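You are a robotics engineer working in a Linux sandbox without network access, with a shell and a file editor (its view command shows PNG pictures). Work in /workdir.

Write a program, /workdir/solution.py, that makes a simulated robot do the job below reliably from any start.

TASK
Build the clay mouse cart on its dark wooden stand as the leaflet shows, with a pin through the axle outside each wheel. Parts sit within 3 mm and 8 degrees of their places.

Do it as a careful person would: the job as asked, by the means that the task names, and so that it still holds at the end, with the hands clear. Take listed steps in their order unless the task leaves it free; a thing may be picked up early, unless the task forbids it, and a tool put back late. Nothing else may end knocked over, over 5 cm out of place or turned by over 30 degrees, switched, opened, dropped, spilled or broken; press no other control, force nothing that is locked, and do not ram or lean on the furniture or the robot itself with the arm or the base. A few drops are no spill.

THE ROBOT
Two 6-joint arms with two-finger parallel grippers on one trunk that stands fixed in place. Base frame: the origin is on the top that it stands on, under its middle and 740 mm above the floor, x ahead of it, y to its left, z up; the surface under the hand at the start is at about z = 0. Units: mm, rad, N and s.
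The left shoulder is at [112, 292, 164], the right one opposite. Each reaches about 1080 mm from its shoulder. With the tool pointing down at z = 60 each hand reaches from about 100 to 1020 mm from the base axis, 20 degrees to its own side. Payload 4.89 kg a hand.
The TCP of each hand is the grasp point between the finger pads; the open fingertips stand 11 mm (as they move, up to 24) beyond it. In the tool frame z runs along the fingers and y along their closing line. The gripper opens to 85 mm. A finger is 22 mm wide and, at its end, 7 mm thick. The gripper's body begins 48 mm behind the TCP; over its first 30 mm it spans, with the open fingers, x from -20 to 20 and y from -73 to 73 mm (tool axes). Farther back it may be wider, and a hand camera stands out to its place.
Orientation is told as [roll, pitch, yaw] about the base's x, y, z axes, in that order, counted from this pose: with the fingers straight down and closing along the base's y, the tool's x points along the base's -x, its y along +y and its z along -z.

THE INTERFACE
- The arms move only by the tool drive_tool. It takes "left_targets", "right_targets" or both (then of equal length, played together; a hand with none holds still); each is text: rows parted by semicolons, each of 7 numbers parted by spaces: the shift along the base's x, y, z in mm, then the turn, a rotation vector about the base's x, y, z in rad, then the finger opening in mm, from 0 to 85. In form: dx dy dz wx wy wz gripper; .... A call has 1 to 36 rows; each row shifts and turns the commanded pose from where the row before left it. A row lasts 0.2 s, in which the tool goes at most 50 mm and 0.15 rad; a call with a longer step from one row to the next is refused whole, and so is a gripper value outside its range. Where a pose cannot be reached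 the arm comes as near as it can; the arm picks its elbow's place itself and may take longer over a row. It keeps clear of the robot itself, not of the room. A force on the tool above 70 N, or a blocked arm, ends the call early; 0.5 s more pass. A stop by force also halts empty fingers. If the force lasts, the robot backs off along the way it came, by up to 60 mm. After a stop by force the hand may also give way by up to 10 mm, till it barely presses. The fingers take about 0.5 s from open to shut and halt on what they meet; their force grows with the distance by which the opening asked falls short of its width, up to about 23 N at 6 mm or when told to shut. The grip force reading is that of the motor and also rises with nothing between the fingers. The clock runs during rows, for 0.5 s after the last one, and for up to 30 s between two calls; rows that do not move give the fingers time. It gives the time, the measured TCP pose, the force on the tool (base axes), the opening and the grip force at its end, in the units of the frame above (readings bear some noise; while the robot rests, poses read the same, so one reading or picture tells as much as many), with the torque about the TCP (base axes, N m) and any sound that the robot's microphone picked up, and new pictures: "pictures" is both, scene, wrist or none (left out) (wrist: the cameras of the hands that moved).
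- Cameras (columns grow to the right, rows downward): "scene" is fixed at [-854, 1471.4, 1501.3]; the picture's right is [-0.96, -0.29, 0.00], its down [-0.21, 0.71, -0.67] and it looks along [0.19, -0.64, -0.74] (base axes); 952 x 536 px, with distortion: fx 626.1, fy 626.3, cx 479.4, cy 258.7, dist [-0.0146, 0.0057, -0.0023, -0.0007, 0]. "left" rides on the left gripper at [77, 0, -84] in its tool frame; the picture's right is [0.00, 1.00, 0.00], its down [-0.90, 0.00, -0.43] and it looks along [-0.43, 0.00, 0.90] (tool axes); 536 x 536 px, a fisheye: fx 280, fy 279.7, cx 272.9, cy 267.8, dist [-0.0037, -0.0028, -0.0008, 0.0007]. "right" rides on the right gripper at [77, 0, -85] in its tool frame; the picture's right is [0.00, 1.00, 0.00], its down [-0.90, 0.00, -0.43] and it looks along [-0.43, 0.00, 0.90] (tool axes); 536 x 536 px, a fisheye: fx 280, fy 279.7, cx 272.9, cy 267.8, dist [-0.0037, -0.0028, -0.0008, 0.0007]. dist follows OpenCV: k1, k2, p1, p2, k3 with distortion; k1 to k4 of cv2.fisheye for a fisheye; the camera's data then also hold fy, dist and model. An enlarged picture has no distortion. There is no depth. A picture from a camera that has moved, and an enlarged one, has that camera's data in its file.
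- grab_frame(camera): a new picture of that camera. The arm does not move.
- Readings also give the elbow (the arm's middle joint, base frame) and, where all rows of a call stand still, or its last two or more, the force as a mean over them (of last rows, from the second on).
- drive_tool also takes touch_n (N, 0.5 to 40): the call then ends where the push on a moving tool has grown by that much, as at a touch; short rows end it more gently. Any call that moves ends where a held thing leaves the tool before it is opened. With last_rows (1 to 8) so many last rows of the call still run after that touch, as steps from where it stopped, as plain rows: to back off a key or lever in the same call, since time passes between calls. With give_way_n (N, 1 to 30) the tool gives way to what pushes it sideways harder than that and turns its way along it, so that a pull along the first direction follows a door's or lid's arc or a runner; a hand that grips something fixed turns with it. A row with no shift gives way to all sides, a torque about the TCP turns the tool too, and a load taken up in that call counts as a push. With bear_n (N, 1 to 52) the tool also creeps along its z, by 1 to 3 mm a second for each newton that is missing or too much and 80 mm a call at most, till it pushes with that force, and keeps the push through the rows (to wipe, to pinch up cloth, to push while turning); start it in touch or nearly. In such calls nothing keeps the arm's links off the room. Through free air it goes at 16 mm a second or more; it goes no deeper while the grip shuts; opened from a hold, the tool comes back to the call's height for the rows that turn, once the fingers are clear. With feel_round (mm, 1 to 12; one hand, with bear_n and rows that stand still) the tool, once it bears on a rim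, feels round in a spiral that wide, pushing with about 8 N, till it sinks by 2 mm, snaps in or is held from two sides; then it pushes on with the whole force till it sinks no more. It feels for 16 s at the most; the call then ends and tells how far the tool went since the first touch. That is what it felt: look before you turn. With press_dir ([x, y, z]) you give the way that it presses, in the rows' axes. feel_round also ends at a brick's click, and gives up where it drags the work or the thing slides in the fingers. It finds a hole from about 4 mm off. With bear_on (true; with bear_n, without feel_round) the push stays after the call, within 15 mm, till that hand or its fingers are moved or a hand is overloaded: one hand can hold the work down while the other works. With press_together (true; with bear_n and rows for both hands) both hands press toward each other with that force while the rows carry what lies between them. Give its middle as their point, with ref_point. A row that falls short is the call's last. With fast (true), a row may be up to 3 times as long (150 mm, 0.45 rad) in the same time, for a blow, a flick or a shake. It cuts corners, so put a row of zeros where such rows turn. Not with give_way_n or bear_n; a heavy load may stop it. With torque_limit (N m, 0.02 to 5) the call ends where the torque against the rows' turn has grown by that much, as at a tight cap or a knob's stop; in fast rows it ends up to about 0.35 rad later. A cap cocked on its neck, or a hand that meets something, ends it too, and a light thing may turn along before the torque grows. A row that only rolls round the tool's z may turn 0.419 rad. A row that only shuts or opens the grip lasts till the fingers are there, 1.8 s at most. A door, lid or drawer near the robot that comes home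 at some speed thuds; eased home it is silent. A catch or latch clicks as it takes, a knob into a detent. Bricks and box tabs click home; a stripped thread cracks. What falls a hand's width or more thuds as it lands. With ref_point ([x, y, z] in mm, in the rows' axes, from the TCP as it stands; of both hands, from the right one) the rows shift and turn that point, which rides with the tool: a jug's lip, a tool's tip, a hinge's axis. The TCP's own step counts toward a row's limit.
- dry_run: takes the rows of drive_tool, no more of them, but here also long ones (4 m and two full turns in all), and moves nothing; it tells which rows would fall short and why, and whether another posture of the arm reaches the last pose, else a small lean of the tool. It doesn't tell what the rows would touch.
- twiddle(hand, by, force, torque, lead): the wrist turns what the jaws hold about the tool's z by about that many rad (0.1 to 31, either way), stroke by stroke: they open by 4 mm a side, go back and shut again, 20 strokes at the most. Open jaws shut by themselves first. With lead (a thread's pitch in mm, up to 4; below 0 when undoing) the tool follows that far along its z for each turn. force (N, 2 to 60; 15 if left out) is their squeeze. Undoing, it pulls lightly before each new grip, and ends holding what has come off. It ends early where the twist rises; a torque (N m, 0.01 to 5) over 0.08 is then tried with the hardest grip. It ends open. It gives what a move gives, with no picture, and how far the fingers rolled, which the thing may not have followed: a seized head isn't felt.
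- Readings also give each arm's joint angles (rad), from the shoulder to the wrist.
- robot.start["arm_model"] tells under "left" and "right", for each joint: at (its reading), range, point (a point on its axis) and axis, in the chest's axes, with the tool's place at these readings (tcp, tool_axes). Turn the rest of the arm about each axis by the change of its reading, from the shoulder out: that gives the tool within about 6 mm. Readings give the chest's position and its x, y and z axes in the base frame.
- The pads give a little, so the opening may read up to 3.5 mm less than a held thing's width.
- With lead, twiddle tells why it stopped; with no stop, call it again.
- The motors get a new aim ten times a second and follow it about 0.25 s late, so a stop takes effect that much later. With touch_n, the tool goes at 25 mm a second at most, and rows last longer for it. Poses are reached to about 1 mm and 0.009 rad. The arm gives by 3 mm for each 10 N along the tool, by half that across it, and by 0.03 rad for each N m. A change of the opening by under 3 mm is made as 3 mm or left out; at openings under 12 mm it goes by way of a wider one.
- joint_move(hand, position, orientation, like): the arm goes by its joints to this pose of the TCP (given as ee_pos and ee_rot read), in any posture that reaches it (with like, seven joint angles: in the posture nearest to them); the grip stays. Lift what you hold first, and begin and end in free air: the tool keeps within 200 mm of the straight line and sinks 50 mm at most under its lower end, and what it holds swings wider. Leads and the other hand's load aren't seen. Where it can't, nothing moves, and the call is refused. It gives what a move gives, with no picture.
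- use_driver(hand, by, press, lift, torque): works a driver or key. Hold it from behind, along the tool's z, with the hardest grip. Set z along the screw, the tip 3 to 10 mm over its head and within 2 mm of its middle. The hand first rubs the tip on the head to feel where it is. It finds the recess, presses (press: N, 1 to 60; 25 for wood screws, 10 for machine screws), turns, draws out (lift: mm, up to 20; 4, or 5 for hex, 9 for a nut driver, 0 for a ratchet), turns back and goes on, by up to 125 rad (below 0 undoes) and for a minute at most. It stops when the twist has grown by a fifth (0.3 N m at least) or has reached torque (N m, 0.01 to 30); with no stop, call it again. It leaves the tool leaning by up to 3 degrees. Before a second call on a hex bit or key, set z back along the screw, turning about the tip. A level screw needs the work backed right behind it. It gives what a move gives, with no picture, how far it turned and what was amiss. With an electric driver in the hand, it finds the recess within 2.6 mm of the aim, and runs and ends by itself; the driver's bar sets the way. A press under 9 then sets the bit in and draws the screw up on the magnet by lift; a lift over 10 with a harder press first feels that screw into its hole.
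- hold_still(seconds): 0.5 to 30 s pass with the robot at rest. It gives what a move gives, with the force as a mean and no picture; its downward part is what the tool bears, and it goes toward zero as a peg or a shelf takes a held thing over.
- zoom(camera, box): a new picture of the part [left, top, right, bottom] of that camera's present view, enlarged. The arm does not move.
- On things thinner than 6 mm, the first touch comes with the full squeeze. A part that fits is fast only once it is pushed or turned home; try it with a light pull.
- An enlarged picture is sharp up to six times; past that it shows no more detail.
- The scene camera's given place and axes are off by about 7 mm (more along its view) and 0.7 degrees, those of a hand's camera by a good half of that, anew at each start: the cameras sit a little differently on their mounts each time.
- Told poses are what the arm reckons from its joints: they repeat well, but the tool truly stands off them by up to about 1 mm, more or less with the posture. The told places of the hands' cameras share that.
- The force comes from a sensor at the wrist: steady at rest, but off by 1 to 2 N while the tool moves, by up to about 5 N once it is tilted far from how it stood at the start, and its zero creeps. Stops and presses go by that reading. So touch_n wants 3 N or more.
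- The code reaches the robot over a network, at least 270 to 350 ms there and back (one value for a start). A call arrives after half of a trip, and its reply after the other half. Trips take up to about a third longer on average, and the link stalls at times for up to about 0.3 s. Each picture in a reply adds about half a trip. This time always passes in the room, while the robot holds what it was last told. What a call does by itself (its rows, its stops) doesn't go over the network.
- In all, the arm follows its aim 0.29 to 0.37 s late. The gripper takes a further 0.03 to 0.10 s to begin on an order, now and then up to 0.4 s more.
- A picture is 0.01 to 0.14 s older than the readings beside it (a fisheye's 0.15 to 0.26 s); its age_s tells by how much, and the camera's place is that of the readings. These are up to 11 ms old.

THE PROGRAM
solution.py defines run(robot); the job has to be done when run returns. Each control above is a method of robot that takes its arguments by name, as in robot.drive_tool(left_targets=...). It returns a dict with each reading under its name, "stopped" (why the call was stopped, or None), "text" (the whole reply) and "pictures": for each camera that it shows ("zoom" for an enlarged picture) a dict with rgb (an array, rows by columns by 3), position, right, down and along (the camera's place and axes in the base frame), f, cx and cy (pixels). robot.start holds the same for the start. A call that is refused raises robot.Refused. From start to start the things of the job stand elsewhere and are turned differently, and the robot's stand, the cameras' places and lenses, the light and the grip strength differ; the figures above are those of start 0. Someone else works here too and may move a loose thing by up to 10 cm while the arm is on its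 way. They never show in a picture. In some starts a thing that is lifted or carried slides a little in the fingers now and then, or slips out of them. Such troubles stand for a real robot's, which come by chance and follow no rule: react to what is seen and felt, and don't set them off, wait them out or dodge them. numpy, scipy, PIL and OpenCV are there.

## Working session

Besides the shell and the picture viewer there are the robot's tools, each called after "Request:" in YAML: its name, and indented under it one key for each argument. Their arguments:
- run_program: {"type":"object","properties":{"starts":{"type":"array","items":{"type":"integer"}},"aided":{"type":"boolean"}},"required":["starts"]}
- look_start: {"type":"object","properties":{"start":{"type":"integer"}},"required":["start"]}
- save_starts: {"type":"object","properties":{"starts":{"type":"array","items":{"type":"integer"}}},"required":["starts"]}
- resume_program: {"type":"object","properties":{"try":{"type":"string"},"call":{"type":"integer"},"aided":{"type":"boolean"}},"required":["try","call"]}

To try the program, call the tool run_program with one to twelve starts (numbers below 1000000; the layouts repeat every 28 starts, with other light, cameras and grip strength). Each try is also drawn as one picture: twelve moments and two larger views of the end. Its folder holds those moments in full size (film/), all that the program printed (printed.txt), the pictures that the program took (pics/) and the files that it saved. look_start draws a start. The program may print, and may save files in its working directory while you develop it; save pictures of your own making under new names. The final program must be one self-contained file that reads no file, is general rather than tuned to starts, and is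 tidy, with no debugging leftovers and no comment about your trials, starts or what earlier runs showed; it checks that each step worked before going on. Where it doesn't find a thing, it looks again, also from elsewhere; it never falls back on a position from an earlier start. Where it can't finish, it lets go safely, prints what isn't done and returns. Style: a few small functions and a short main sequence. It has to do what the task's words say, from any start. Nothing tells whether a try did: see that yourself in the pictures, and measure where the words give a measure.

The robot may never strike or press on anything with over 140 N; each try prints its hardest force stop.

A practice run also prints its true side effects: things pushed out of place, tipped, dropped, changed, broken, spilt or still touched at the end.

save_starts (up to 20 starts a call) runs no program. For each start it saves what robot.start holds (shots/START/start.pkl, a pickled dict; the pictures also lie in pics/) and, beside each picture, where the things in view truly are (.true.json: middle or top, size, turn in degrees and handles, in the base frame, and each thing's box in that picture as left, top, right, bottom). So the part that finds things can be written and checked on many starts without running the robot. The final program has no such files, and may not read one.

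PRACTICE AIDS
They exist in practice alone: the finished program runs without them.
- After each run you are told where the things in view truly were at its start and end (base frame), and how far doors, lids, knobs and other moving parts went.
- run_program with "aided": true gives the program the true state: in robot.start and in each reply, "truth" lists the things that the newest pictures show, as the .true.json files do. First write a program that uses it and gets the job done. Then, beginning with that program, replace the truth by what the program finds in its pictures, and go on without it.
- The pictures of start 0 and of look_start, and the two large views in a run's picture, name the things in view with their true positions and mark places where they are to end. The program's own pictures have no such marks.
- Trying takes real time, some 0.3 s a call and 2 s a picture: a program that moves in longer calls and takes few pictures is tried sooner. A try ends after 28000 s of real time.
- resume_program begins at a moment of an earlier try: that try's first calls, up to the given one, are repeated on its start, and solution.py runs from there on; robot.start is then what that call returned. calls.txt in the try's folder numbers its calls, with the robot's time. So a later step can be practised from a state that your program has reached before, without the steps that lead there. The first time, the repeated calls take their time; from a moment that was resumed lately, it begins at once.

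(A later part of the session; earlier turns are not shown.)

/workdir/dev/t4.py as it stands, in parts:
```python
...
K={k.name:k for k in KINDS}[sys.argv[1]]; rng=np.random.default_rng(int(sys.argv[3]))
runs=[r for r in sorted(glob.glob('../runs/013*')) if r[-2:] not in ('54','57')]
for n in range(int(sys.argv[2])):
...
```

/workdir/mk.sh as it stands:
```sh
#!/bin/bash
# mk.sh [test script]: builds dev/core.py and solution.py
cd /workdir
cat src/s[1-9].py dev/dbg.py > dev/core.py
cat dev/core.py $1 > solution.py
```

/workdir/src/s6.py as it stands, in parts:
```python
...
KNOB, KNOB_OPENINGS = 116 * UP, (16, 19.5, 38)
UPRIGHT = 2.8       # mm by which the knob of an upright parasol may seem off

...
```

Request:
resume_program:
  try: "019_start146"
  call: 446
  aided: true

```text
start 146: the program ran to its end; ended at 1773 s after 466 calls; force stops 0; side effects: none; picture: runs/025_start146/film.png
truly, at the start (base frame, mm): wooden cart stand middle [343.0, 154.0, 35.0], turned -89.0 degrees; cart body middle [297.0, 503.0, 48.0], turned -77.0 degrees; green wheel middle [326.0, 308.0, 41.0], turned -179.0 degrees; yellow pin middle [414.0, 359.0, 42.0], turned -89.0 degrees; green wheel middle [361.0, 2.0, 41.0], turned 174.0 degrees; yellow pin middle [450.0, -2.0, 42.0], turned -96.0 degrees; green wheel middle [221.0, 306.0, 41.0], turned -179.0 degrees; yellow pin middle [415.0, 304.0, 42.0], turned -89.0 degrees; green wheel middle [256.0, 12.0, 41.0], turned 174.0 degrees; yellow pin middle [444.0, -56.0, 42.0], turned -96.0 degrees; red throne middle [214.0, -48.0, 38.0], turned 92.0 degrees; orange parasol middle [403.0, -282.0, 46.0], turned -23.0 degrees; parasol board middle [333.0, -66.0, 17.0], turned -96.0 degrees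; leaflet middle [602.0, 225.0, 133.0], turned -89.0 degrees; cart body board middle [303.0, 418.0, 16.0], turned -89.0 degrees
truly, at the end (base frame, mm): wooden cart stand middle [343.0, 153.0, 35.0], turned -89.0 degrees; cart body middle [330.0, 153.0, 80.0], turned -89.0 degrees; green wheel middle [389.0, 203.0, 52.0], turned 1.0 degrees; yellow pin middle [298.0, 218.0, 69.0], turned -66.0 degrees; green wheel middle [390.0, 105.0, 52.0], turned -179.0 degrees; yellow pin middle [389.0, 89.0, 69.0], turned -75.0 degrees; green wheel middle [297.0, 204.0, 52.0], turned 1.0 degrees; yellow pin middle [390.0, 219.0, 69.0], turned -61.0 degrees; green wheel middle [298.0, 103.0, 52.0], turned -179.0 degrees; yellow pin middle [300.0, 87.0, 69.0], turned 136.0 degrees; red throne middle [351.0, 153.0, 100.0], turned -89.0 degrees; orange parasol middle [406.0, 153.0, 137.0], turned 1.0 degrees; leaflet middle [602.0, 225.0, 133.0], turned -89.0 degrees; cart body board middle [303.0, 418.0, 16.0], turned -89.0 degrees; leaflet middle [515.0, -594.0, 513.0], turned -180.0 degrees; parasol board middle [333.0, -66.0, 17.0], turned -96.0 degrees
```

```bash
cd /workdir; ./mk.sh; grep -E '^(E|STOP)' runs/025_start146/log.txt | grep -v ' open knob' | sed -E 's/tool \[[^]]*\]//' | cut -c1-130
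```

```text
E 0 open 2.2 [-3.07 -6.18 -0.  ] [([402.0, 151.0, 137.0], 3)]
E     held knob [-0.42  2.78 -0.27]  0.98 14.1 [0.4 0.1 0.7] [([404.0, 155.0, 137.0], 2)]
E  -> [ 1.78  3.2  -0.  ] [([404.0, 155.0, 137.0], 2)]
E 1 servo 2.2 [ 2.1   5.16 -0.  ] [([404.0, 156.0, 137.0], 3)]
E     held knob [-0.1  -0.95  0.33]  0.99 14.1 [1.1 0.6 0.4] [([403.0, 153.0, 137.0], 0)]
E     moved knob [-0.04 -1.9   0.34]  0.97 14.1 [1.3 1.9 0.2] [([403.0, 153.0, 137.0], 0)]
E  -> [-5.19 -1.42 -0.  ] [([400.0, 153.0, 137.0], 3)]
E 2 open 3.0 [-5.19 -1.42 -0.  ] [([400.0, 153.0, 137.0], 3)]
E     held knob [-0.5  -3.1   0.21]  0.94 14.1 [ 0.2  0.6 -0.3] [([405.0, 154.0, 137.0], 2)]
E  -> [ 5.19  4.2  -0.  ] [([406.0, 156.0, 137.0], 4)]
E 3 open 2.2 [ 5.19  4.2  -0.  ] [([406.0, 156.0, 137.0], 4)]
E     held knob [-0.46 -1.04  0.29]  0.96 14.1 [ 1.1 -0.2  0.1] [([403.0, 153.0, 137.0], 0)]
E  -> [-3.65  5.11 -0.  ] [([401.0, 156.0, 137.0], 4)]
E 4 servo 2.2 [-3.65  5.11 -0.  ] [([401.0, 156.0, 137.0], 4)]
E     held knob [ 0.02 -1.59  0.1 ]  0.98 13.5 [1.5 0.4 0.5] [([404.0, 153.0, 137.0], 1)]
E     moved knob [-0.03 -1.47  0.1 ]  0.98 13.5 [1.5 0.2 0.3] [([404.0, 153.0, 137.0], 1)]
E  -> [ 1.09 -1.1  -0.  ] [([403.0, 153.0, 137.0], 0)]
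E 5 open 3.0 [-1.98  4.76 -0.  ] [([402.0, 156.0, 137.0], 3)]
E     held knob [ 0.04 -1.97  0.25]  0.99 14.1 [1.  0.6 1.1] [([403.0, 153.0, 137.0], 1)]
E  -> [ 5.39 -5.16 -0.  ] [([406.0, 151.0, 137.0], 4)]
E 6 open 2.2 [ 5.39 -5.16 -0.  ] [([406.0, 151.0, 137.0], 4)]
E     held knob [-0.73 -1.89  0.14]  0.97 14.1 [1.3 0.8 0.5] [([402.0, 154.0, 137.0], 1)]
E  -> [-1.4   0.98 -0.  ] [([402.0, 154.0, 137.0], 1)]
E 7 servo 2.2 [ 5.41 -5.04 -0.  ] [([406.0, 151.0, 137.0], 4)]
E     held knob [-0.8  -1.67  0.13]  0.96 14.1 [0.9 0.5 1. ] [([402.0, 154.0, 137.0], 1)]
E     moved knob [-0.82 -1.68  0.14]  0.97 14.1 [1.1 0.2 1.4] [([402.0, 154.0, 137.0], 1)]
E  -> [-0.12 -0.15 -0.  ] [([403.0, 154.0, 137.0], 0)]
E 8 open 3.0 [ 5.93  2.45 -0.  ] [([406.0, 155.0, 137.0], 4)]
E     held knob [-0.38 -2.66  0.28]  0.99 14.1 [-0.5 -0.3  0.5] [([402.0, 153.0, 137.0], 1)]
E  -> [-2.13 -0.54 -0.  ] [([402.0, 153.0, 137.0], 1)]
E 9 open 2.2 [-5.29 -2.64 -0.  ] [([400.0, 152.0, 137.0], 3)]
E     held knob [-0.51  2.9   0.28]  0.96 14.1 [0.3 0.5 1.1] [([404.0, 154.0, 137.0], 2)]
E  -> [ 6.14  4.08 -0.  ] [([406.0, 155.0, 137.0], 4)]
E 10 servo 2.2 [ 6.14  4.08 -0.  ] [([406.0, 155.0, 137.0], 4)]
E     held knob [-0.86 -1.45  0.26]  0.98 13.5 [0.3 1.1 0.2] [([402.0, 153.0, 137.0], 1)]
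E     moved knob [-0.18 -2.14  0.28]  0.99 13.5 [1.8 0.5 0.2] [([402.0, 153.0, 137.0], 1)]
E  -> [-4.92 -6.15 -0.  ] [([401.0, 151.0, 137.0], 4)]
E 11 open 3.0 [-4.92 -6.15 -0.  ] [([401.0, 151.0, 137.0], 4)]
E     held knob [-0.37  2.69  0.17]  0.99 14.1 [0.5 0.5 0.4] [([404.0, 155.0, 137.0], 2)]
E  -> [ 1.9   2.47 -0.  ] [([404.0, 155.0, 137.0], 2)]
E 12 open 2.2 [ 5.9  -5.98 -0.  ] [([406.0, 151.0, 137.0], 4)]
E     held knob [-0.39 -0.9   0.17]  0.97 14.1 [0.7 0.2 1. ] [([402.0, 154.0, 137.0], 1)]
E  -> [ 5.4  -5.76 -0.  ] [([406.0, 151.0, 137.0], 4)]
E 13 servo 2.2 [ 5.4  -5.76 -0.  ] [([406.0, 151.0, 137.0], 4)]
E     held knob [-0.12  2.83  0.2 ]  0.98 14.1 [1.1 0.2 0.3] [([402.0, 155.0, 137.0], 2)]
E     moved knob [-0.11  2.77  0.2 ]  0.98 14.1 [1.4 0.1 0.3] [([402.0, 155.0, 137.0], 2)]
E  -> [-1.67  2.07 -0.  ] [([402.0, 155.0, 137.0], 2)]
E 14 open 3.0 [-1.64  5.33 -0.  ] [([402.0, 157.0, 137.0], 3)]
E     held knob [ 0.25 -1.69  0.21]  0.97 14.1 [0.4 0.7 0.9] [([403.0, 154.0, 137.0], 1)]
E  -> [ 5.85 -3.04 -0.  ] [([406.0, 153.0, 137.0], 3)]
```

```bash
cd /workdir && sed -i 's/^UPRIGHT = 2.8       #/UPRIGHT = 3         #/' src/s6.py && ./mk.sh && cd dev && sed -i "s#runs=\[r for r in sorted(glob.glob('../runs/013\*')) if r\[-2:\] not in ('54','57')\]#runs=sorted(glob.glob('../runs/024*'))#" t4.py && export OMP_NUM_THREADS=1 OPENBLAS_NUM_THREADS=1; (timeout 570 python t4.py wheel 25 11 > /tmp/w.txt 2>&1 & timeout 570 python t4.py pin 30 12 > /tmp/p.txt 2>&1; wait); cat /tmp/w.txt; echo; cat /tmp/p.txt
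```

```text
[141. -16.   7.] z0 (0, 0) front right wheel mount7 1s
[-134.    6.    7.] z0 (0, 0) front right wheel aside8 mount7 12s
[-67.  65.  23.] z15.5 (0, 0) front right wheel - shove40 mount7 24s
[ 57. 214.  19.] z12 (0, 0) front right wheel mount7 2s
[ 51. 221.  19.] z12 (0, 0) front right wheel mount7 2s
[ -27. -223.   19.] z12 (0, 0) front right wheel aside7 mount8 14s
[ 182. -302.    7.] z0 (0, 0) front right wheel mount7 2s
[ 63. 268.  19.] z12 (0, 0) front right wheel mount7 2s
[-44. 205.  19.] z12 (0, 0) front right wheel aside6 aside6 aside6 aside6 aside6 75s
[ -44. -192.   19.] z12 (0, 0) front right wheel mount7 3s
[-76. 223.  19.] z12 (0, 0) front right wheel mount7 2s
[  49. -247.   19.] z12 (0, 0) front right wheel mount7 2s
[-209.   33.    7.] z0 (0, 0) front right wheel mount6 2s
[ -63. -251.   19.] z12 (0, 0) front right wheel mount8 2s
[ 74. 283.  19.] z12 (0, 0) front right wheel mount8 2s
[-133.  -38.    7.] z0 (0, 0) front right wheel - shove40 mount8 25s
[ 89. 293.  19.] z12 (0, 0) front right wheel mount7 2s
[-186. -105.    7.] z0 (0, 0) front right wheel mount6 2s
[-171. -117.    7.] z0 (0, 0) front right wheel mount7 2s
[-43.  47.  23.] z15.5 (0, 0) front right wheel mount7 2s
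[-142.  -38.    7.] z0 (0, 0) front right wheel mount8 2s
[  14. -195.   19.] z12 (0, 0) front right wheel mount7 2s
[  17. -308.   19.] z12 (0, 0) front right wheel mount7 2s
[-16. 329.   7.] z0 (0, 0) front right wheel - - aside7 mount8 25s
[  33. -421.    7.] z0 (0, 0) front right wheel mount7 3s

[  69. -271.   17.] z12 (0, 85) front right pin mount8 4s
[ 99. 383.  17.] z12 (0, 85) front right pin mount9 5s
[  54. -154.   17.] z12 (0, 85) front right pin - aside8 mount8 30s
[ -99. -200.    5.] z0 (0, 85) front right pin - shove170 mount7 22s
[  73. -298.   17.] z12 (0, 85) front right pin aside9 mount8 19s
[ -25. -372.    5.] z0 (0, 85) front right pin aside10 mount9 16s
[  4. 174.  17.] z12 (0, 85) front right pin - shove40 mount9 28s
[  68. -147.   17.] z12 (0, 85) front right pin mount9 3s
[-15. 444.   5.] z0 (0, 85) front right pin aside10 mount8 14s
[-80. 280.  17.] z12 (0, 85) front right pin - aside12 mount9 24s
[  34. -116.    5.] z0 (0, 85) front right pin - - FAIL 16s
[ -10. -198.   17.] z12 (0, 85) front right pin mount8 5s
[  36. -194.   17.] z12 (0, 85) front right pin mount9 4s
[ 9. 54. 21.] z15.5 (0, 85) front right pin - aside10 mount9 19s
[ 61. 141.  17.] z12 (0, 85) front right pin - mount7 6s
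[ -64. -405.    5.] z0 (0, 85) front right pin mount7 2s
[137.  -8.   5.] z0 (0, 85) front right pin mount9 3s
[ 72. -15.  21.] z15.5 (0, 85) front right pin - - FAIL 63s
[-60. 196.  17.] z12 (0, 85) front right pin mount9 3s
[ -56. -285.   17.] z12 (0, 85) front right pin mount9 3s
[ -3. -53.  21.] z15.5 (0, 85) front right pin - - FAIL 34s
[119.  92.   5.] z0 (0, 85) front right pin aside11 mount9 15s
[-31. 134.  17.] z12 (0, 85) front right pin - mount9 6s
[-46.  26.  21.] z15.5 (0, 85) front right pin - - FAIL 44s
[ -22. -128.   17.] z12 (0, 85) front right pin - mount7 6s
[126.  12.   5.] z0 (0, 85) front right pin mount9 3s
[ 29. 346.  17.] z12 (0, 85) front right pin mount9 3s
[-121.  196.   17.] z12 (0, 85) front right pin mount9 4s
[  38. -307.   17.] z12 (0, 85) front right pin aside10 mount7 16s
[ 97. 308.  17.] z12 (0, 85) front right pin mount9 3s
```

```bash
cd /workdir; ls; wc -l src/*; cat final.sh; cat mk.sh
```

```text
dev
final.sh
log.txt
mk.sh
mont.py
pics
pk2png.py
runs
shots
solution.py
src
src_012
start0
tr.py
  308 src/s1.py
  293 src/s2.py
  166 src/s3.py
  228 src/s4.py
  218 src/s5.py
  358 src/s6.py
 1571 total
#!/bin/bash
cd /workdir; cat src/s[1-9].py | grep -v '#DBG' | python -c "
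import sys,re
s=re.sub(r'\n{4,}','\n\n\n',sys.stdin.read())
sys.stdout.write(re.sub(r'\n+(?=# -----)','\n\n\n',s))" > ${1:-solution.py}
#!/bin/bash
# mk.sh [test script]: builds dev/core.py and solution.py
cd /workdir
cat src/s[1-9].py dev/dbg.py > dev/core.py
cat dev/core.py $1 > solution.py
```

```bash
cd /workdir; ./final.sh /tmp/final.py; sed -n 1,620p /tmp/final.py
```

```text
"""Builds the clay mouse cart on its stand: body, four wheels, four pins, throne, parasol.

Every part is modelled as a few convex pieces. The same pieces are fitted to the edges in
the hand cameras' pictures and are kept clear of by the arms. Poses are 4 x 4 matrices in
mm; angles are in degrees, except for joints and twists.
"""
from dataclasses import dataclass
from functools import cache
from itertools import combinations, product

import cv2
import numpy as np
from numpy.linalg import inv, norm
from scipy.spatial import ConvexHull
from scipy.spatial.distance import cdist
from scipy.spatial.transform import Rotation

UP = np.array([0.0, 0.0, 1.0])


class Setback(Exception):
    """An attempt has failed, and can be made again."""


# ---------------------------------------------------------------------------- geometry

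def pose(at=(0, 0, 0), x=0, y=0, z=0):
    T = np.eye(4)
    T[:3, :3], T[:3, 3] = Rotation.from_euler("xyz", [x, y, z], degrees=True).as_matrix(), at
    return T


DOWN = pose(y=180)


def twisted(twist):
    """The pose for a shift followed by a rotation vector."""
    T = np.eye(4)
    T[:3, :3], T[:3, 3] = Rotation.from_rotvec(twist[3:]).as_matrix(), twist[:3]
    return T


def twist_between(A, B):
    return np.r_[B[:3, 3] - A[:3, 3], Rotation.from_matrix(B[:3, :3] @ A[:3, :3].T).as_rotvec()]


def shifted(T, shift):
    T = T.copy()
    T[:3, 3] += shift
    return T


def moved(T, twist):
    """T shifted, and turned about its own origin: the reverse of twist_between."""
    return shifted(twisted(np.r_[0, 0, 0, twist[3:]]) @ shifted(T, -T[:3, 3]), T[:3, 3] + twist[:3])


def carry(T, points):
    return np.asarray(points) @ T[:3, :3].T + T[:3, 3]


def carry_balls(T, balls):
    return np.c_[carry(T, balls[:, :3]), balls[:, 3]]


def unit(vector):
    return vector / norm(vector)


def angle(a, b):
    return np.degrees(np.arccos(np.clip(unit(a) @ unit(b), -1, 1)))


def box(low, high, bevel=0.0):
    middle, half = np.add(high, low) / 2, np.subtract(high, low) / 2
    signs = np.array(list(product((-1, 1), repeat=3)))
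    return np.vstack([middle + signs * (half - bevel * (1 - axis)) for axis in np.eye(3)])


def lathe(profile, sides=24):
    """Points of a shape turned about z from (radius, z) pairs."""
    a = np.arange(sides) * 2 * np.pi / sides
    return np.vstack([np.c_[r * np.cos(a), r * np.sin(a), np.full(sides, z)] for r, z in profile])


def egg(middle, radii):
    a = np.linspace(0, np.pi, 11)
    return lathe(zip(np.sin(a), np.cos(a)), 16) * radii + middle


class Piece:
    """A convex solid of one colour."""

    def __init__(self, colour, *points):
        hull = ConvexHull(np.vstack(points))
        self.colour, self.points = colour, hull.points[hull.vertices]
        bounds = np.r_[np.c_[np.eye(3), -hull.max_bound], np.c_[-np.eye(3), hull.min_bound]]
        self.planes = np.unique(np.r_[hull.equations, bounds].round(3), axis=0)
        self.faces = hull.points[hull.simplices]

    def skin(self):
        """Points along its edges, a few mm apart."""
        points = np.linspace(self.faces, np.roll(self.faces, 1, axis=1), 30).reshape(-1, 3)
        points = np.vstack([self.points, points])
        return points[np.unique(np.round(points / 5), axis=0, return_index=True)[1]]


class Solids:
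    """Lists of pieces, each list at its pose, for queries on all at once."""

    def __init__(self, placed):
        planes = [piece.planes @ inv(T) for pieces, T in placed for piece in pieces]
        self.starts = np.cumsum([0] + [len(p) for p in planes[:-1]])
        self.planes = np.float32(np.vstack(planes)).T

    def heights(self, points):
        return np.float32(points) @ self.planes[:3] + self.planes[3]

    def distance(self, points):
        return np.maximum.reduceat(self.heights(points), self.starts, axis=1).min(axis=1)

    def entry(self, eye, points):
        """Per point and piece: how far along from eye to point the ray enters it (inf: never)."""
        start = self.heights([eye]) + 0.05
        rise = self.heights(points) + 0.05 - start
        cross = -start / (rise + 1e-9)
        enter = np.maximum.reduceat(np.where(rise < 0, cross, 0), self.starts, axis=1)
        leave = np.minimum.reduceat(np.where(rise >= 0, cross, 9), self.starts, axis=1)
        return np.where(enter < leave, enter, np.inf)


# ---------------------------------------------------------------------------- the parts

def stand_pieces():
    peg = lathe([(4, 58), (4, 64), (1.7, 68.5)], 16)
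    return [Piece("brown", box([-100, -85, 0], [100, 85, 15], 1.2)),
            Piece("brown", box([-28, -22, 14], [28, 22, 58], 1.2)),
            Piece("wood", peg + [20, 0, 0]), Piece("wood", peg - [20, 0, 0])]


def body_pieces():
    """The origin is under the middle of the deck; x points to the mouse's nose."""
    axle = carry(pose(x=90), lathe([(3.4, -77), (5.95, -72.8), (5.95, 72.8), (3.4, 77)]))
    mouth = lathe([(2.3, 0)], 16)
    mouth[:, 2] = np.sqrt(6.05 ** 2 - mouth[:, 0] ** 2)
    pieces = [Piece("clay", box([-74.7, -27.7, 0], [74.7, 27.7, 12], 1.2)),
              Piece("clay", lathe([(12, 12), (10, 32.3)]) - [60, 0, 0]),
              Piece("hole", lathe([(4.2, 32.3), (4.2, 32.4)], 16) - [60, 0, 0]),
              Piece("wood", box([-13, -5, 12], [-3, 5, 20.5]), box([-11.4, -3.4, 12], [-4.6, 3.4, 24])),
              Piece("clay", egg([56.4, 0, 23.9], [23.8, 16.3, 17.6])),
              Piece("clay", egg([73.9, 0, 33.2], 12.6), egg([99.8, 0, 31.9], 2))]
    for side in (-1, 1):
        x = 46 * side
        pieces += [Piece("clay", egg([73, 11.5 * side, 46], [2.5, 7, 8])),
                   Piece("clay", box([x - 10.8, -39.8, -17], [x + 10.8, 39.8, 0], 1.4)),
                   Piece("wood", axle + [x, 0, -8.5]),
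                   Piece("hole", mouth + [x, 65.4, -8.5]), Piece("hole", mouth + [x, -65.4, -8.5])]
    return pieces


def wheel_pieces():
    return [Piece("green", lathe([(27.2, -7), (29, -5.2), (29, 5.2), (27.2, 7)], 48))]


def pin_pieces():
    """The origin is at the point."""
    return [Piece("yellow", lathe([(0.9, 0), (2.05, 4), (2.05, 18)], 16)),
            Piece("yellow", lathe([(4.3, 18), (4.3, 38)], 16)),
            Piece("yellow", lathe([(4.3, 38), (6.3, 40.5), (6.3, 53), (3.9, 56)]))]


def throne_pieces():
    """The origin is under the middle of the seat; x points forward."""
    a = np.linspace(0, np.pi, 13)
    arch = np.r_[np.c_[25 * np.cos(a), 31.6 + 20.2 * np.sin(a)], [[25, 17], [-25, 17]]]
    return [Piece("red", box([-25, -25, 0], [25, 25, 18], 1.8)),
            Piece("red", *[np.c_[np.full(len(arch), x), arch] for x in (-24.7, -17.3)]),
            Piece("hole", box([-5.25, -5.25, -0.1], [5.25, 5.25, 0]))]


def parasol_pieces():
    """The origin is at the stick's point."""
    return [Piece("wood", lathe([(1.7, 0), (4, 4.3), (4, 86.5)], 16)),
            Piece("orange", lathe([(35.1, 86.5), (36, 92), (24, 100), (7, 106)], 36)),
            Piece("orange", lathe([(7, 104), (7, 121), (3.5, 124)], 16))]


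def rack_under(thing):
    """What holds a wheel or a pin that stands upright on a board, or None."""
    (x, y, z), axis = thing.middle, thing.pose[:3, 2]
    if thing.kind is WHEEL and abs(axis[2]) < 0.3 and 36 < z < 47:
        return [Piece(None, box([-14, -31, 0], [14, 31, 26]))], pose([x, y, 0], z=np.degrees(np.arctan2(*axis[1::-1])))
    if thing.kind is PIN and axis[2] > 0.9 and 36 < z < 48:
        return [Piece(None, lathe([(14, 0), (14, 32)], 12))], pose([x, y, 0])


def facing_robot(T):
    """Of the stand's two like poses, the one in which the mouse will face the robot."""
    return T if T[0, 0] < 0 else T @ pose(z=180)


def fingertip(opening):
    """How far the fingers reach beyond the TCP."""
    return np.sqrt(57.5 ** 2 - (opening / 2 - 5.5) ** 2) - 33


FINGERTIPS = [Piece("finger", box([-11, 42.5, -27], [11, 49.5, 10]) * [1, side, 1]) for side in (-1, 1)]


@dataclass(eq=False)
class Grip:
    pose: np.ndarray    # of the tool, in the part's frame
    width: float
    cost: float


def grips(frame, width, reach, tilts, cost=0):
    """Grips along the frame's y, tilted about it, with the fingertips that far past its origin."""
    return [Grip(frame @ pose(y=tilt) @ pose(z=side) @ DOWN @ pose([0, 0, reach - fingertip(width)]), width, cost)
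            for tilt in tilts for side in (0, 180)]


@dataclass(eq=False)
class Kind:
    name: str
    count: int
    pieces: list
    colour: str
    area: float         # of its silhouette, roughly
    weight: float       # in N
    twins: list         # the turns that leave it looking the same
    rests: list         # the (x, y) turns in which it lies on a flat top
    leans: list         # other turns in which it may be found
    grips: list
    lookalikes: tuple = ()      # the turns that are easily taken for one another

    def __post_init__(self):
        self.points = np.vstack([piece.skin() for piece in self.pieces])
        self.middle = (self.points.min(axis=0) + self.points.max(axis=0)) / 2
        self.size = 2 * norm(self.points - self.middle, axis=1).max()


@dataclass(eq=False)
class Thing:
    kind: Kind
    pose: np.ndarray

    @property
    def middle(self):
        return carry(self.pose, self.kind.middle)

    @property
    def points(self):
        return carry(self.pose, self.kind.points)

    @property
    def solid(self):
        return self.kind.pieces, self.pose


ROUND = [pose(z=z) for z in range(0, 360, 15)]
TUMBLED = [(x, y) for y in (-60, -30, 0, 30, 60) for x in range(0, 360, 60 if abs(y) > 45 else 30)] + [(0, 90)]
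STAND = Kind("stand", 1, stand_pieces(), "brown", 34000, 9, [pose()], [(0, 0)], [], [])
BODY = Kind("body", 1, body_pieces(), "clay", 9000, 4.5, [pose()], [(0, 0)], TUMBLED,
            grips(pose([8, 0, 6]), 56, 10, (0, 15, -15, 30, -30))
            + grips(pose([-10, 0, 6]), 56, 10, (0, 15, -15, 30, -30), cost=1)
            + grips(pose([18, 0, 6]), 56, 8, (20, 30), cost=1)
            + grips(pose([14, 0, 6], x=13), 56, 9, (0, 15, 30), cost=5)
            + grips(pose([14, 0, 6], x=-13), 56, 9, (0, 15, 30), cost=5), (pose(z=180),))
WHEEL = Kind("wheel", 4, wheel_pieces(), "green", 1600, 1, ROUND + [T @ pose(x=180) for T in ROUND],
             [(0, 0)], [(0, 25), (0, 65), (0, 90)],
             grips(pose(x=90), 14, -17, [0]) + grips(pose(), 58, 7, (75, 90), cost=2)
             + grips(pose([0, 0, -5]), 58, -9, (35, 45), cost=3))
PIN = Kind("pin", 4, pin_pieces(), "yellow", 300, 0.3, ROUND, [(0, 85)], [(0, 0), (0, 55), (0, 115)],
           grips(pose([0, 0, 44]), 12.6, 0, [0]) + grips(pose([0, 0, 44]), 12.6, -2, [20], cost=1)
           + grips(pose([0, 0, 39]), 12.6, -4, (35, 45, 55), cost=2)
           + grips(pose([0, 0, 44]), 12.6, 3, (85, 115), cost=8))
THRONE = Kind("throne", 1, throne_pieces(), "red", 2800, 1.4, [pose()], [(0, 0), (0, -90), (90, 0), (-90, 0)],
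              TUMBLED, grips(pose([-21, 0, 40], z=90), 8, 8, (0, 20, -20, 45, -45, 90, -90))
              + grips(pose([-5, 0, 10]), 50, 4, (0, 20, -20, 45, -45, 90, -90, 135, -135, 180), cost=1),
              (pose(z=90), pose(z=180), pose(z=270)))
PARASOL = Kind("parasol", 1, parasol_pieces(), "orange", 2500, 0.7, ROUND, [(0, 68), (0, 135)],
               [(0, 0), (0, 90), (0, 112), (0, 157)],
               grips(pose([0, 0, 116]), 14, 4, (0, 15, 30, 45, 60))
               + grips(pose([0, 0, 52]), 8, 8, (70, 80, 90, 100, 112, 124, 135, 150), cost=1)
               + grips(pose([0, 0, 64]), 8, 6, (90, 100, 112, 124), cost=2))
KINDS = [STAND, BODY, WHEEL, PIN, THRONE, PARASOL]


@dataclass(eq=False)
class Slot:
    """Where a part belongs on its base, and the shift that takes it off there."""
    name: str
    kind: Kind
    base: Kind
    pose: np.ndarray
    way_out: np.ndarray
    play: float = 4     # mm by which a part may seem off, and still be on it


AXLE_ENDS = {"rear left": (-1, 1), "front left": (1, 1), "rear right": (-1, -1), "front right": (1, -1)}
SLOTS = [Slot("body", BODY, STAND, pose([0, 0, 59]), 10 * UP),
         *[Slot(f"{name} wheel", WHEEL, BODY, pose([46 * x, 49.4 * y, -8.5], x=90), np.array([0, 34.6 * y, 0]))
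           for name, (x, y) in AXLE_ENDS.items()],
         *[Slot(f"{name} pin", PIN, BODY, pose([46 * x, 65.4 * y, -20.5]), 18 * UP)
           for name, (x, y) in AXLE_ENDS.items()],
         Slot("throne", THRONE, BODY, pose([-8, 0, 12]), 12 * UP),
         Slot("parasol", PARASOL, BODY, pose([-60, 0, 13]), 19.3 * UP, play=5.5)]


# ---------------------------------------------------------------------------- seeing

# Hue and strength of a colour in the plane of log(R/G) and log(G/B), then how far each may vary.
COLOURS = {"red": (0, 1.05, 12, 0.35), "clay": (30, 0.72, 9, 0.25), "orange": (43, 0.95, 9, 0.3),
           "yellow": (79, 1.15, 9, 0.4), "green": (150, 0.72, 20, 0.45),
           "brown": (25, 0.38, 16, 0.4), "wood": (67, 0.31, 14, 0.45), "board": (55, 0.3, 8, 0.2)}
DARKS = {"hole": 4.1, "finger": 4.9}     # the log of the brightness that they stay under
FAINT, LIKELY, SURE, CERTAIN = 0.42, 0.62, 0.75, 0.9     # shares of an outline that lie on edges


def tint(rgb):
    return -np.diff(np.log(rgb + 8), axis=-1)


class View:
    """An enlarged picture, with the hand that took it."""

    def __init__(self, picture, hand):
        self.hand, self.f, self.centre = hand, picture["f"], np.array([picture["cx"], picture["cy"]])
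        self.rgb = cv2.GaussianBlur(np.float32(picture["rgb"]), (0, 0), 0.9)
        axes = Rotation.from_matrix(np.c_[picture["right"], picture["down"], picture["along"]])
        self.told = twisted(np.r_[picture["position"], axes.as_rotvec()])
        self.tool = self.gripper = None
        slopes = (np.indices(self.rgb.shape[:2]).T - self.centre) / self.f
        self.weights = np.float32(1 + (slopes ** 2).sum(axis=2)) ** -2

    @property
    def pose(self):
        return self.told @ self.hand.camera_error

    @property
    def eye(self):
        return self.pose[:3, 3]

    def pixels(self, points):
        local = carry(inv(self.pose), points)
        return self.centre + self.f * local[..., :2] / np.maximum(local[..., 2:], 1)

    def ray(self, pixel):
        return unit(self.pose[:3, :3] @ np.r_[(pixel - self.centre) / self.f, 1])

    def scale(self, point):
        """Pixels per mm at that point."""
        return self.f / max(carry(inv(self.pose), point)[2], 20)

    def shows(self, pixels):
        return ((pixels > 6) & (pixels < len(self.rgb) - 6)).all(axis=-1)

    def likeness(self, rgb, colour):
        if colour in DARKS:
            return np.clip((DARKS[colour] - np.log(rgb + 8).mean(axis=-1)) / 0.4, 0, 1)
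        a, b = np.moveaxis(tint(rgb) - self.hand.white, -1, 0)
        if colour == "table":
            return (np.hypot(a, b) < 0.16) & (rgb.min(axis=-1) > 65)
        hue, strength, hue_spread, spread = COLOURS[colour]
        off_hue = (np.degrees(np.arctan2(b, a)) - hue) / hue_spread
        return np.exp(-(off_hue ** 2 + (np.log(np.hypot(a, b) / strength + 1e-3) / spread) ** 2) / 2)

    def votes(self, points, colour):
        """For each point: 1 if it shows in that colour, -1 if in another, 0 if not at all."""
        pixels = self.pixels(points)
        columns, rows = np.moveaxis(np.int32(np.clip(pixels, 0, len(self.rgb) - 1)), -1, 0)
        return self.shows(pixels) * np.where(self.likeness(self.rgb[rows, columns], colour) > 0.15, 1, -1)

    def blobs(self, colour):
        mask = cv2.morphologyEx(np.uint8(self.likeness(self.rgb, colour) > 0.15), cv2.MORPH_OPEN, np.ones((3, 3)))
        count, labels, stats, _ = cv2.connectedComponentsWithStats(
            cv2.morphologyEx(mask, cv2.MORPH_CLOSE, np.ones((9, 9))))
        return [np.uint8(labels == i) for i in range(1, count) if stats[i, cv2.CC_STAT_AREA] > 60]

    def centroid(self, mask):
        """The pixel of the mean ray through the mask."""
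        moments = cv2.moments(mask * self.weights)
        return np.array([moments["m10"], moments["m01"]]) / max(moments["m00"], 1)


def white_of(view):
    """The tint of the pale table top."""
    pixels = view.rgb[::4, ::4].reshape(-1, 3)
    pixels = pixels[(pixels.max(axis=1) < 245) & (pixels.min(axis=1) > np.median(pixels.min(axis=1)))]
    return np.median(tint(pixels), axis=0)


def meeting_point(views, pixels):
    """Where the rays through these pixels come closest, and by how much they miss it."""
    rays = [view.ray(pixel) for view, pixel in zip(views, pixels)]
    across = [np.eye(3) - np.outer(ray, ray) for ray in rays]
    point = np.linalg.solve(sum(across) + 1e-9 * np.eye(3), sum(a @ v.eye for a, v in zip(across, views)))
    return point, max(norm(a @ (point - v.eye)) for a, v in zip(across, views))


def outline(pieces, T, view, blockers):
    """Visible points on the pieces' silhouettes, their outward normals in the picture, their colours."""
    points, normals, owners = [], [], []
    for index, piece in enumerate(pieces):
        corners = carry(T, piece.points)
        pixels = view.pixels(corners)
        ring = cv2.convexHull(np.float32(pixels), returnPoints=False).ravel()
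        ring = np.r_[ring, ring[0]]
        sides = np.diff(pixels[ring], axis=0)
        lengths = norm(sides, axis=1) + 1e-9
        run = np.r_[0, np.cumsum(lengths)]
        at = np.arange(1, run[-1], max(np.clip(1.5 * view.scale(corners[0]), 3, 8), run[-1] / 600))
        side = np.searchsorted(run, at) - 1
        points.append(np.column_stack([np.interp(at, run, corners[ring, axis]) for axis in range(3)]))
        normals.append(sides[side, ::-1] * [1, -1] / lengths[side, None])
        owners.append(np.full(len(at), index))
    points, normals, owners = np.vstack(points), np.vstack(normals), np.concatenate(owners)
    keep = view.shows(view.pixels(points))
    points, normals, owners = points[keep], normals[keep], owners[keep]
    colours = np.array([piece.colour for piece in pieces])
    entry = Solids([(pieces, T)]).entry(view.eye, points)
    entry[np.arange(len(points)), owners] = np.inf
    keep = ~((entry < 1) | (np.isfinite(entry) & (colours[owners, None] == colours))).any(axis=1)
    keep &= blockers.entry(view.eye, points).min(axis=1) > 1
    return points[keep], normals[keep], colours[owners[keep]]


def edges(view, pixels, normals, colours, reach):
    """How far out along each normal the colour ends, and how sure that is (0 to 1)."""
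    steps = np.arange(-reach - 5, reach + 6)
    at = np.float32(pixels[:, None] + normals[:, None] * steps[:, None])
    strips = cv2.remap(view.rgb, at[..., 0], at[..., 1], cv2.INTER_LINEAR, borderMode=cv2.BORDER_REPLICATE)
    like = np.zeros(strips.shape[:2])
    for colour in set(colours):
        like[colours == colour] = np.sqrt(view.likeness(strips[colours == colour], colour))
    root = np.sqrt(strips + 4)
    slope = norm(root[:, 5:-3] - root[:, 3:-5], axis=2)
    before, here, after = slope[:, :-2], slope[:, 1:-1], slope[:, 2:]
    inside = (like[:, 1:-9] + like[:, 2:-8] + like[:, 3:-7]) / 3
    outside = (like[:, 9:-1] + like[:, 8:-2]) / 2
    merit = here / (here + 1) * inside * (1 - 0.7 * outside) * (here >= before) * (here >= after)
    steps = steps[5:-5]
    best = np.arange(len(pixels)), np.argmax(merit * np.exp(-(steps / reach) ** 2), axis=1)
    between = (before - after)[best] / (2 * (before - 2 * here + after)[best] - 1e-6)
    return steps[best[1]] + np.clip(between, -0.5, 0.5), np.minimum(merit[best] / 0.15, 1)


def edge_equations(pieces, T, view, blockers, frame, reach):
    """For each outline point: its miss in pixels, how that changes with a twist of the pieces
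    (about frame) and of the camera, its weight, and whether it lies on an edge."""
    points, normals, colours = outline(pieces, T, view, blockers)
    if len(points) == 0:
        return np.zeros(0), np.zeros((0, 12)), np.zeros(0), np.zeros(0)
    scale = view.scale(points.mean(axis=0))
    span = int(np.clip(reach * scale, 3, 60))
    miss, sure = edges(view, view.pixels(points), normals, colours, span)
    seen, local = carry(inv(view.pose), points), carry(inv(frame), points)
    push = np.c_[normals, -(normals * seen[:, :2]).sum(axis=1) / seen[:, 2]] * view.f / seen[:, 2:]
    pull = push @ view.pose[:3, :3].T @ frame[:3, :3]
    weight = sure / (1 + (3 * miss / span) ** 2) ** 2 / (2 + (0.45 * scale) ** 2)
    slopes = np.c_[pull, np.cross(local, pull), -push, -np.cross(seen, push)]
    return miss, slopes, weight, sure * (abs(miss) < 1 + 0.3 * scale)


def fit(kind, start, views, others, leeway=(8, 8, 8, 12, 12, 12), frame=None, calibrate=False):
    """The pose near start that puts the outline on the pictures' edges, and the share that lies on them.

    leeway tells how far start may be off, along and about the axes of frame. With calibrate, the
    error in the camera's told place is solved for as well, and the open fingertips are fitted too.
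    """
    frame = pose(carry(start, kind.middle)) if frame is None else frame
    prior = (np.r_[leeway, [6, 6, 10, 0.6, 0.6, 0.6]] * np.tile(np.repeat([1, np.pi / 180], 3), 2)) ** -2
    blockers = [Solids([view.gripper, *others]) for view in views]
    solved, T, reach = np.zeros(12), start, min(3 + max(leeway[:3]) * kind.size / 200, 16)
    shown = 0
    for _ in range(30):
        H, gradient, hits = np.diag(prior), -prior * solved, []
        for view, blocker in zip(views, blockers):
            miss, J, weight, hit = edge_equations(kind.pieces, T, view, blocker, frame, reach)
            terms = [(miss, J * np.repeat([1, calibrate], 6), weight)]
            if calibrate:
                links = Solids([(view.gripper[0][2:], view.tool)])
                miss, J, weight, _ = edge_equations(FINGERTIPS, view.tool, view, links, frame, reach)
                terms.append((miss, J * np.repeat([0, 1], 6), weight))
            for miss, J, weight in terms:
                H, gradient = H + J.T * weight @ J, gradient + J.T @ (weight * miss)
            hits += list(hit)
        if not hits:
            return start, 0
        shown = shown or len(hits)
        step = np.linalg.solve(H, gradient)
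        solved += step
        T = frame @ twisted(step[:6]) @ inv(frame) @ T
        views[0].hand.camera_error = views[0].hand.camera_error @ twisted(step[6:])
        if norm(step[:3]) + norm(step[3:6]) * kind.size / 2 + norm(step[6:9]) < 0.08 * reach:
            if reach < 0.8:
                break
            reach *= 0.6
    return T, sum(hits) / max(len(hits), shown)


def best_fit(kind, start, views, others, **options):
    """Like fit, but a lookalike of the pose is taken if it does clearly better."""
    T, share = fit(kind, start, views, others, **options)
    rivals = [fit(kind, T @ turn, views, others) for turn in kind.lookalikes if FAINT < share < CERTAIN]
    return max([(T, share)] + [rival for rival in rivals if rival[1] > share + 0.05], key=lambda pair: pair[1])


def silhouette(kind, T, view):
    """The pixels that the thing would cover with its main colour."""
    mask = np.zeros(view.rgb.shape[:2], np.uint8)
    for piece in kind.pieces:
        if piece.colour == kind.colour:
            cv2.fillConvexPoly(mask, cv2.convexHull(np.int32(view.pixels(carry(T, piece.points)) + 0.5)), 1)
    return mask


def overlap(a, b):
    return cv2.countNonZero(a & b) / max(cv2.countNonZero(a | b), 1)


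def sightings(kind, views):
    """The points where two views agree on a blob of the kind's colour and size, with those views and blobs."""
    seen = [[(view, mask, view.centroid(mask)) for mask in view.blobs(kind.colour)] for view in views]
    found = []
    for first, second in combinations(seen, 2):
        for both, masks, pixels in (zip(*pair) for pair in product(first, second)):
            point, miss = meeting_point(both, pixels)
            areas = [mask.sum() / view.scale(point) ** 2 / kind.area for view, mask in zip(both, masks)]
            if miss < 4 + 0.12 * kind.size and -0.2 * kind.size < point[2] < 200 and 0.3 < min(areas) < max(areas) < 3:
                found.append((miss, point, both, masks))
    return [sighting[1:] for sighting in sorted(found, key=lambda sighting: sighting[0])]


def guesses(kind, turns, point, views, masks):
    """The poses near the point, with these (x, y) turns, whose silhouettes best match the blobs."""
    found = []
    for (x, y), z in product(turns, range(0, 360, 15)):
        T = pose(point, x, y, z) @ pose(-kind.middle)
        T = shifted(T, point - meeting_point(views, [v.centroid(silhouette(kind, T, v)) for v in views])[0])
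        match = np.mean([overlap(silhouette(kind, T, v), mask) for v, mask in zip(views, masks)])
        if match > 0.35 and all(abs(match - other) > 1e-3 for other, _ in found):
            found.append((match, T))
    return [T for _, T in sorted(found, key=lambda guess: -guess[0])[:6]]


def showing(views, thing):
    return [view for view in views if view.shows(view.pixels(thing.points)).mean() > 0.7]


def apart(thing, other):
    return norm(thing.middle - other.middle) > 0.3 * thing.kind.size


def recognise(kind, views, known, others):
    """Things of this kind in the views, apart from the known ones; the surest first."""
    found = []
    for point, both, masks in sightings(kind, views):
        for turns, enough in ((kind.rests, SURE), (kind.leans, CERTAIN)):
            taken = known + [thing for share, thing in found if share > enough]
            if any(norm(thing.middle - point) < 0.3 * kind.size for thing in taken):
                break
            for start in guesses(kind, turns, point, both, masks):
                T, share = best_fit(kind, start, views, others)
                if carry(T, kind.points)[:, 2].min() > -5:
                    found.append((share, Thing(kind, T)))
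    things = []
    for share, thing in sorted(found, key=lambda pair: -pair[0]):
        if all(apart(thing, other) for other in known + things):
            if share > LIKELY and len(showing(views, thing)) > 1:
                things.append(thing)
    return things


def leaflet_print(views):
    """Points of the leaflet's print that both views show."""
    sift = cv2.SIFT_create(contrastThreshold=0.02)
    found = [sift.detectAndCompute(cv2.cvtColor(np.uint8(v.rgb), cv2.COLOR_RGB2GRAY), None) for v in views]
    points = []
    for best, next_best in cv2.BFMatcher().knnMatch(found[0][1], found[1][1], k=2):
        pixels = np.array([found[0][0][best.queryIdx].pt, found[1][0][best.trainIdx].pt])
        point, miss = meeting_point(views, pixels)
        if best.distance < 0.85 * next_best.distance and miss < 1.5 and 15 < point[2] < 280:
            points.append(point)
    return np.reshape(points, (-1, 3))


def leaflet_tent(views):
    """The leaflet, folded like a tent, as a solid whose front holds most of its print; or None."""
    points, length, depth, ridge, height = leaflet_print(views), 420, 195, 153, 265
    feet = [(carry(pose(z=-turn), points) @ [1, 0, -ridge / height], turn) for turn in np.arange(-30, 30, 0.5)]
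    on_front, x, turn = max(((abs(foot - x) < 3, x, turn) for foot, turn in feet for x in foot),
                            key=lambda plane: plane[0].sum(), default=(np.zeros(0), 0, 0))
    if on_front.sum() < 60:
        return None
    along = carry(pose(z=-turn), points[on_front])[:, 1]
    half = max(length - np.ptp(along) / 2, length / 2) + 3
    corners = [(dx, y, z) for y in (-half, half) for dx, z in ((0, 0), (ridge, height), (depth, 0))]
    return [Piece(None, np.array(corners))], pose(z=turn) @ pose([x, (along.min() + along.max()) / 2, 0])


# ---------------------------------------------------------------------------- the arms

CAMERA = pose([77, 0, -84], y=-25.5) @ pose(z=90)
FISHEYE_F, FISHEYE_CENTRE, FISHEYE_SIZE = 280, np.array([273, 268]), 536
UPPER_ARM, FOREARM, WRIST_ASIDE, WRIST_AHEAD, HAND_LENGTH = 425, 392.2, 134, 100, 242
JOINT_RANGES = np.array([[-2.9, 2.9], [-1.0, 1.9], [0.2, 2.76], [-1.1, 4.7], [0.35, 2.8], [-2.95, 2.95]])
TRAVEL_HEIGHT, CLUTTER_HEIGHT = 135, 90

# The table, the camera mast, the walls ahead and on the right, and the shelves on the right wall.
ROOM = [Piece(None, box(low, high)) for low, high in (
    ([-900, -900, -900], [900, 1200, 0]), ([-160, -60, 0], [110, 60, 130]), ([-200, -40, 0], [40, 40, 1500]),
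    ([700, -900, 0], [1200, 1200, 1500]), ([-900, -1200, 0], [900, -690, 1500]), ([-900, -900, 345], [900, -487, 490]),
    ([-900, -900, 345], [900, -525, 670]), ([-900, -900, 670], [900, -487, 1500]))]
UNSEEN = [Piece(None, box([520, -200, 0], [900, 500, 280]))]    # kept out of till the leaflet is found


def gripper_pieces(opening):
    """What hides things from a camera."""
```

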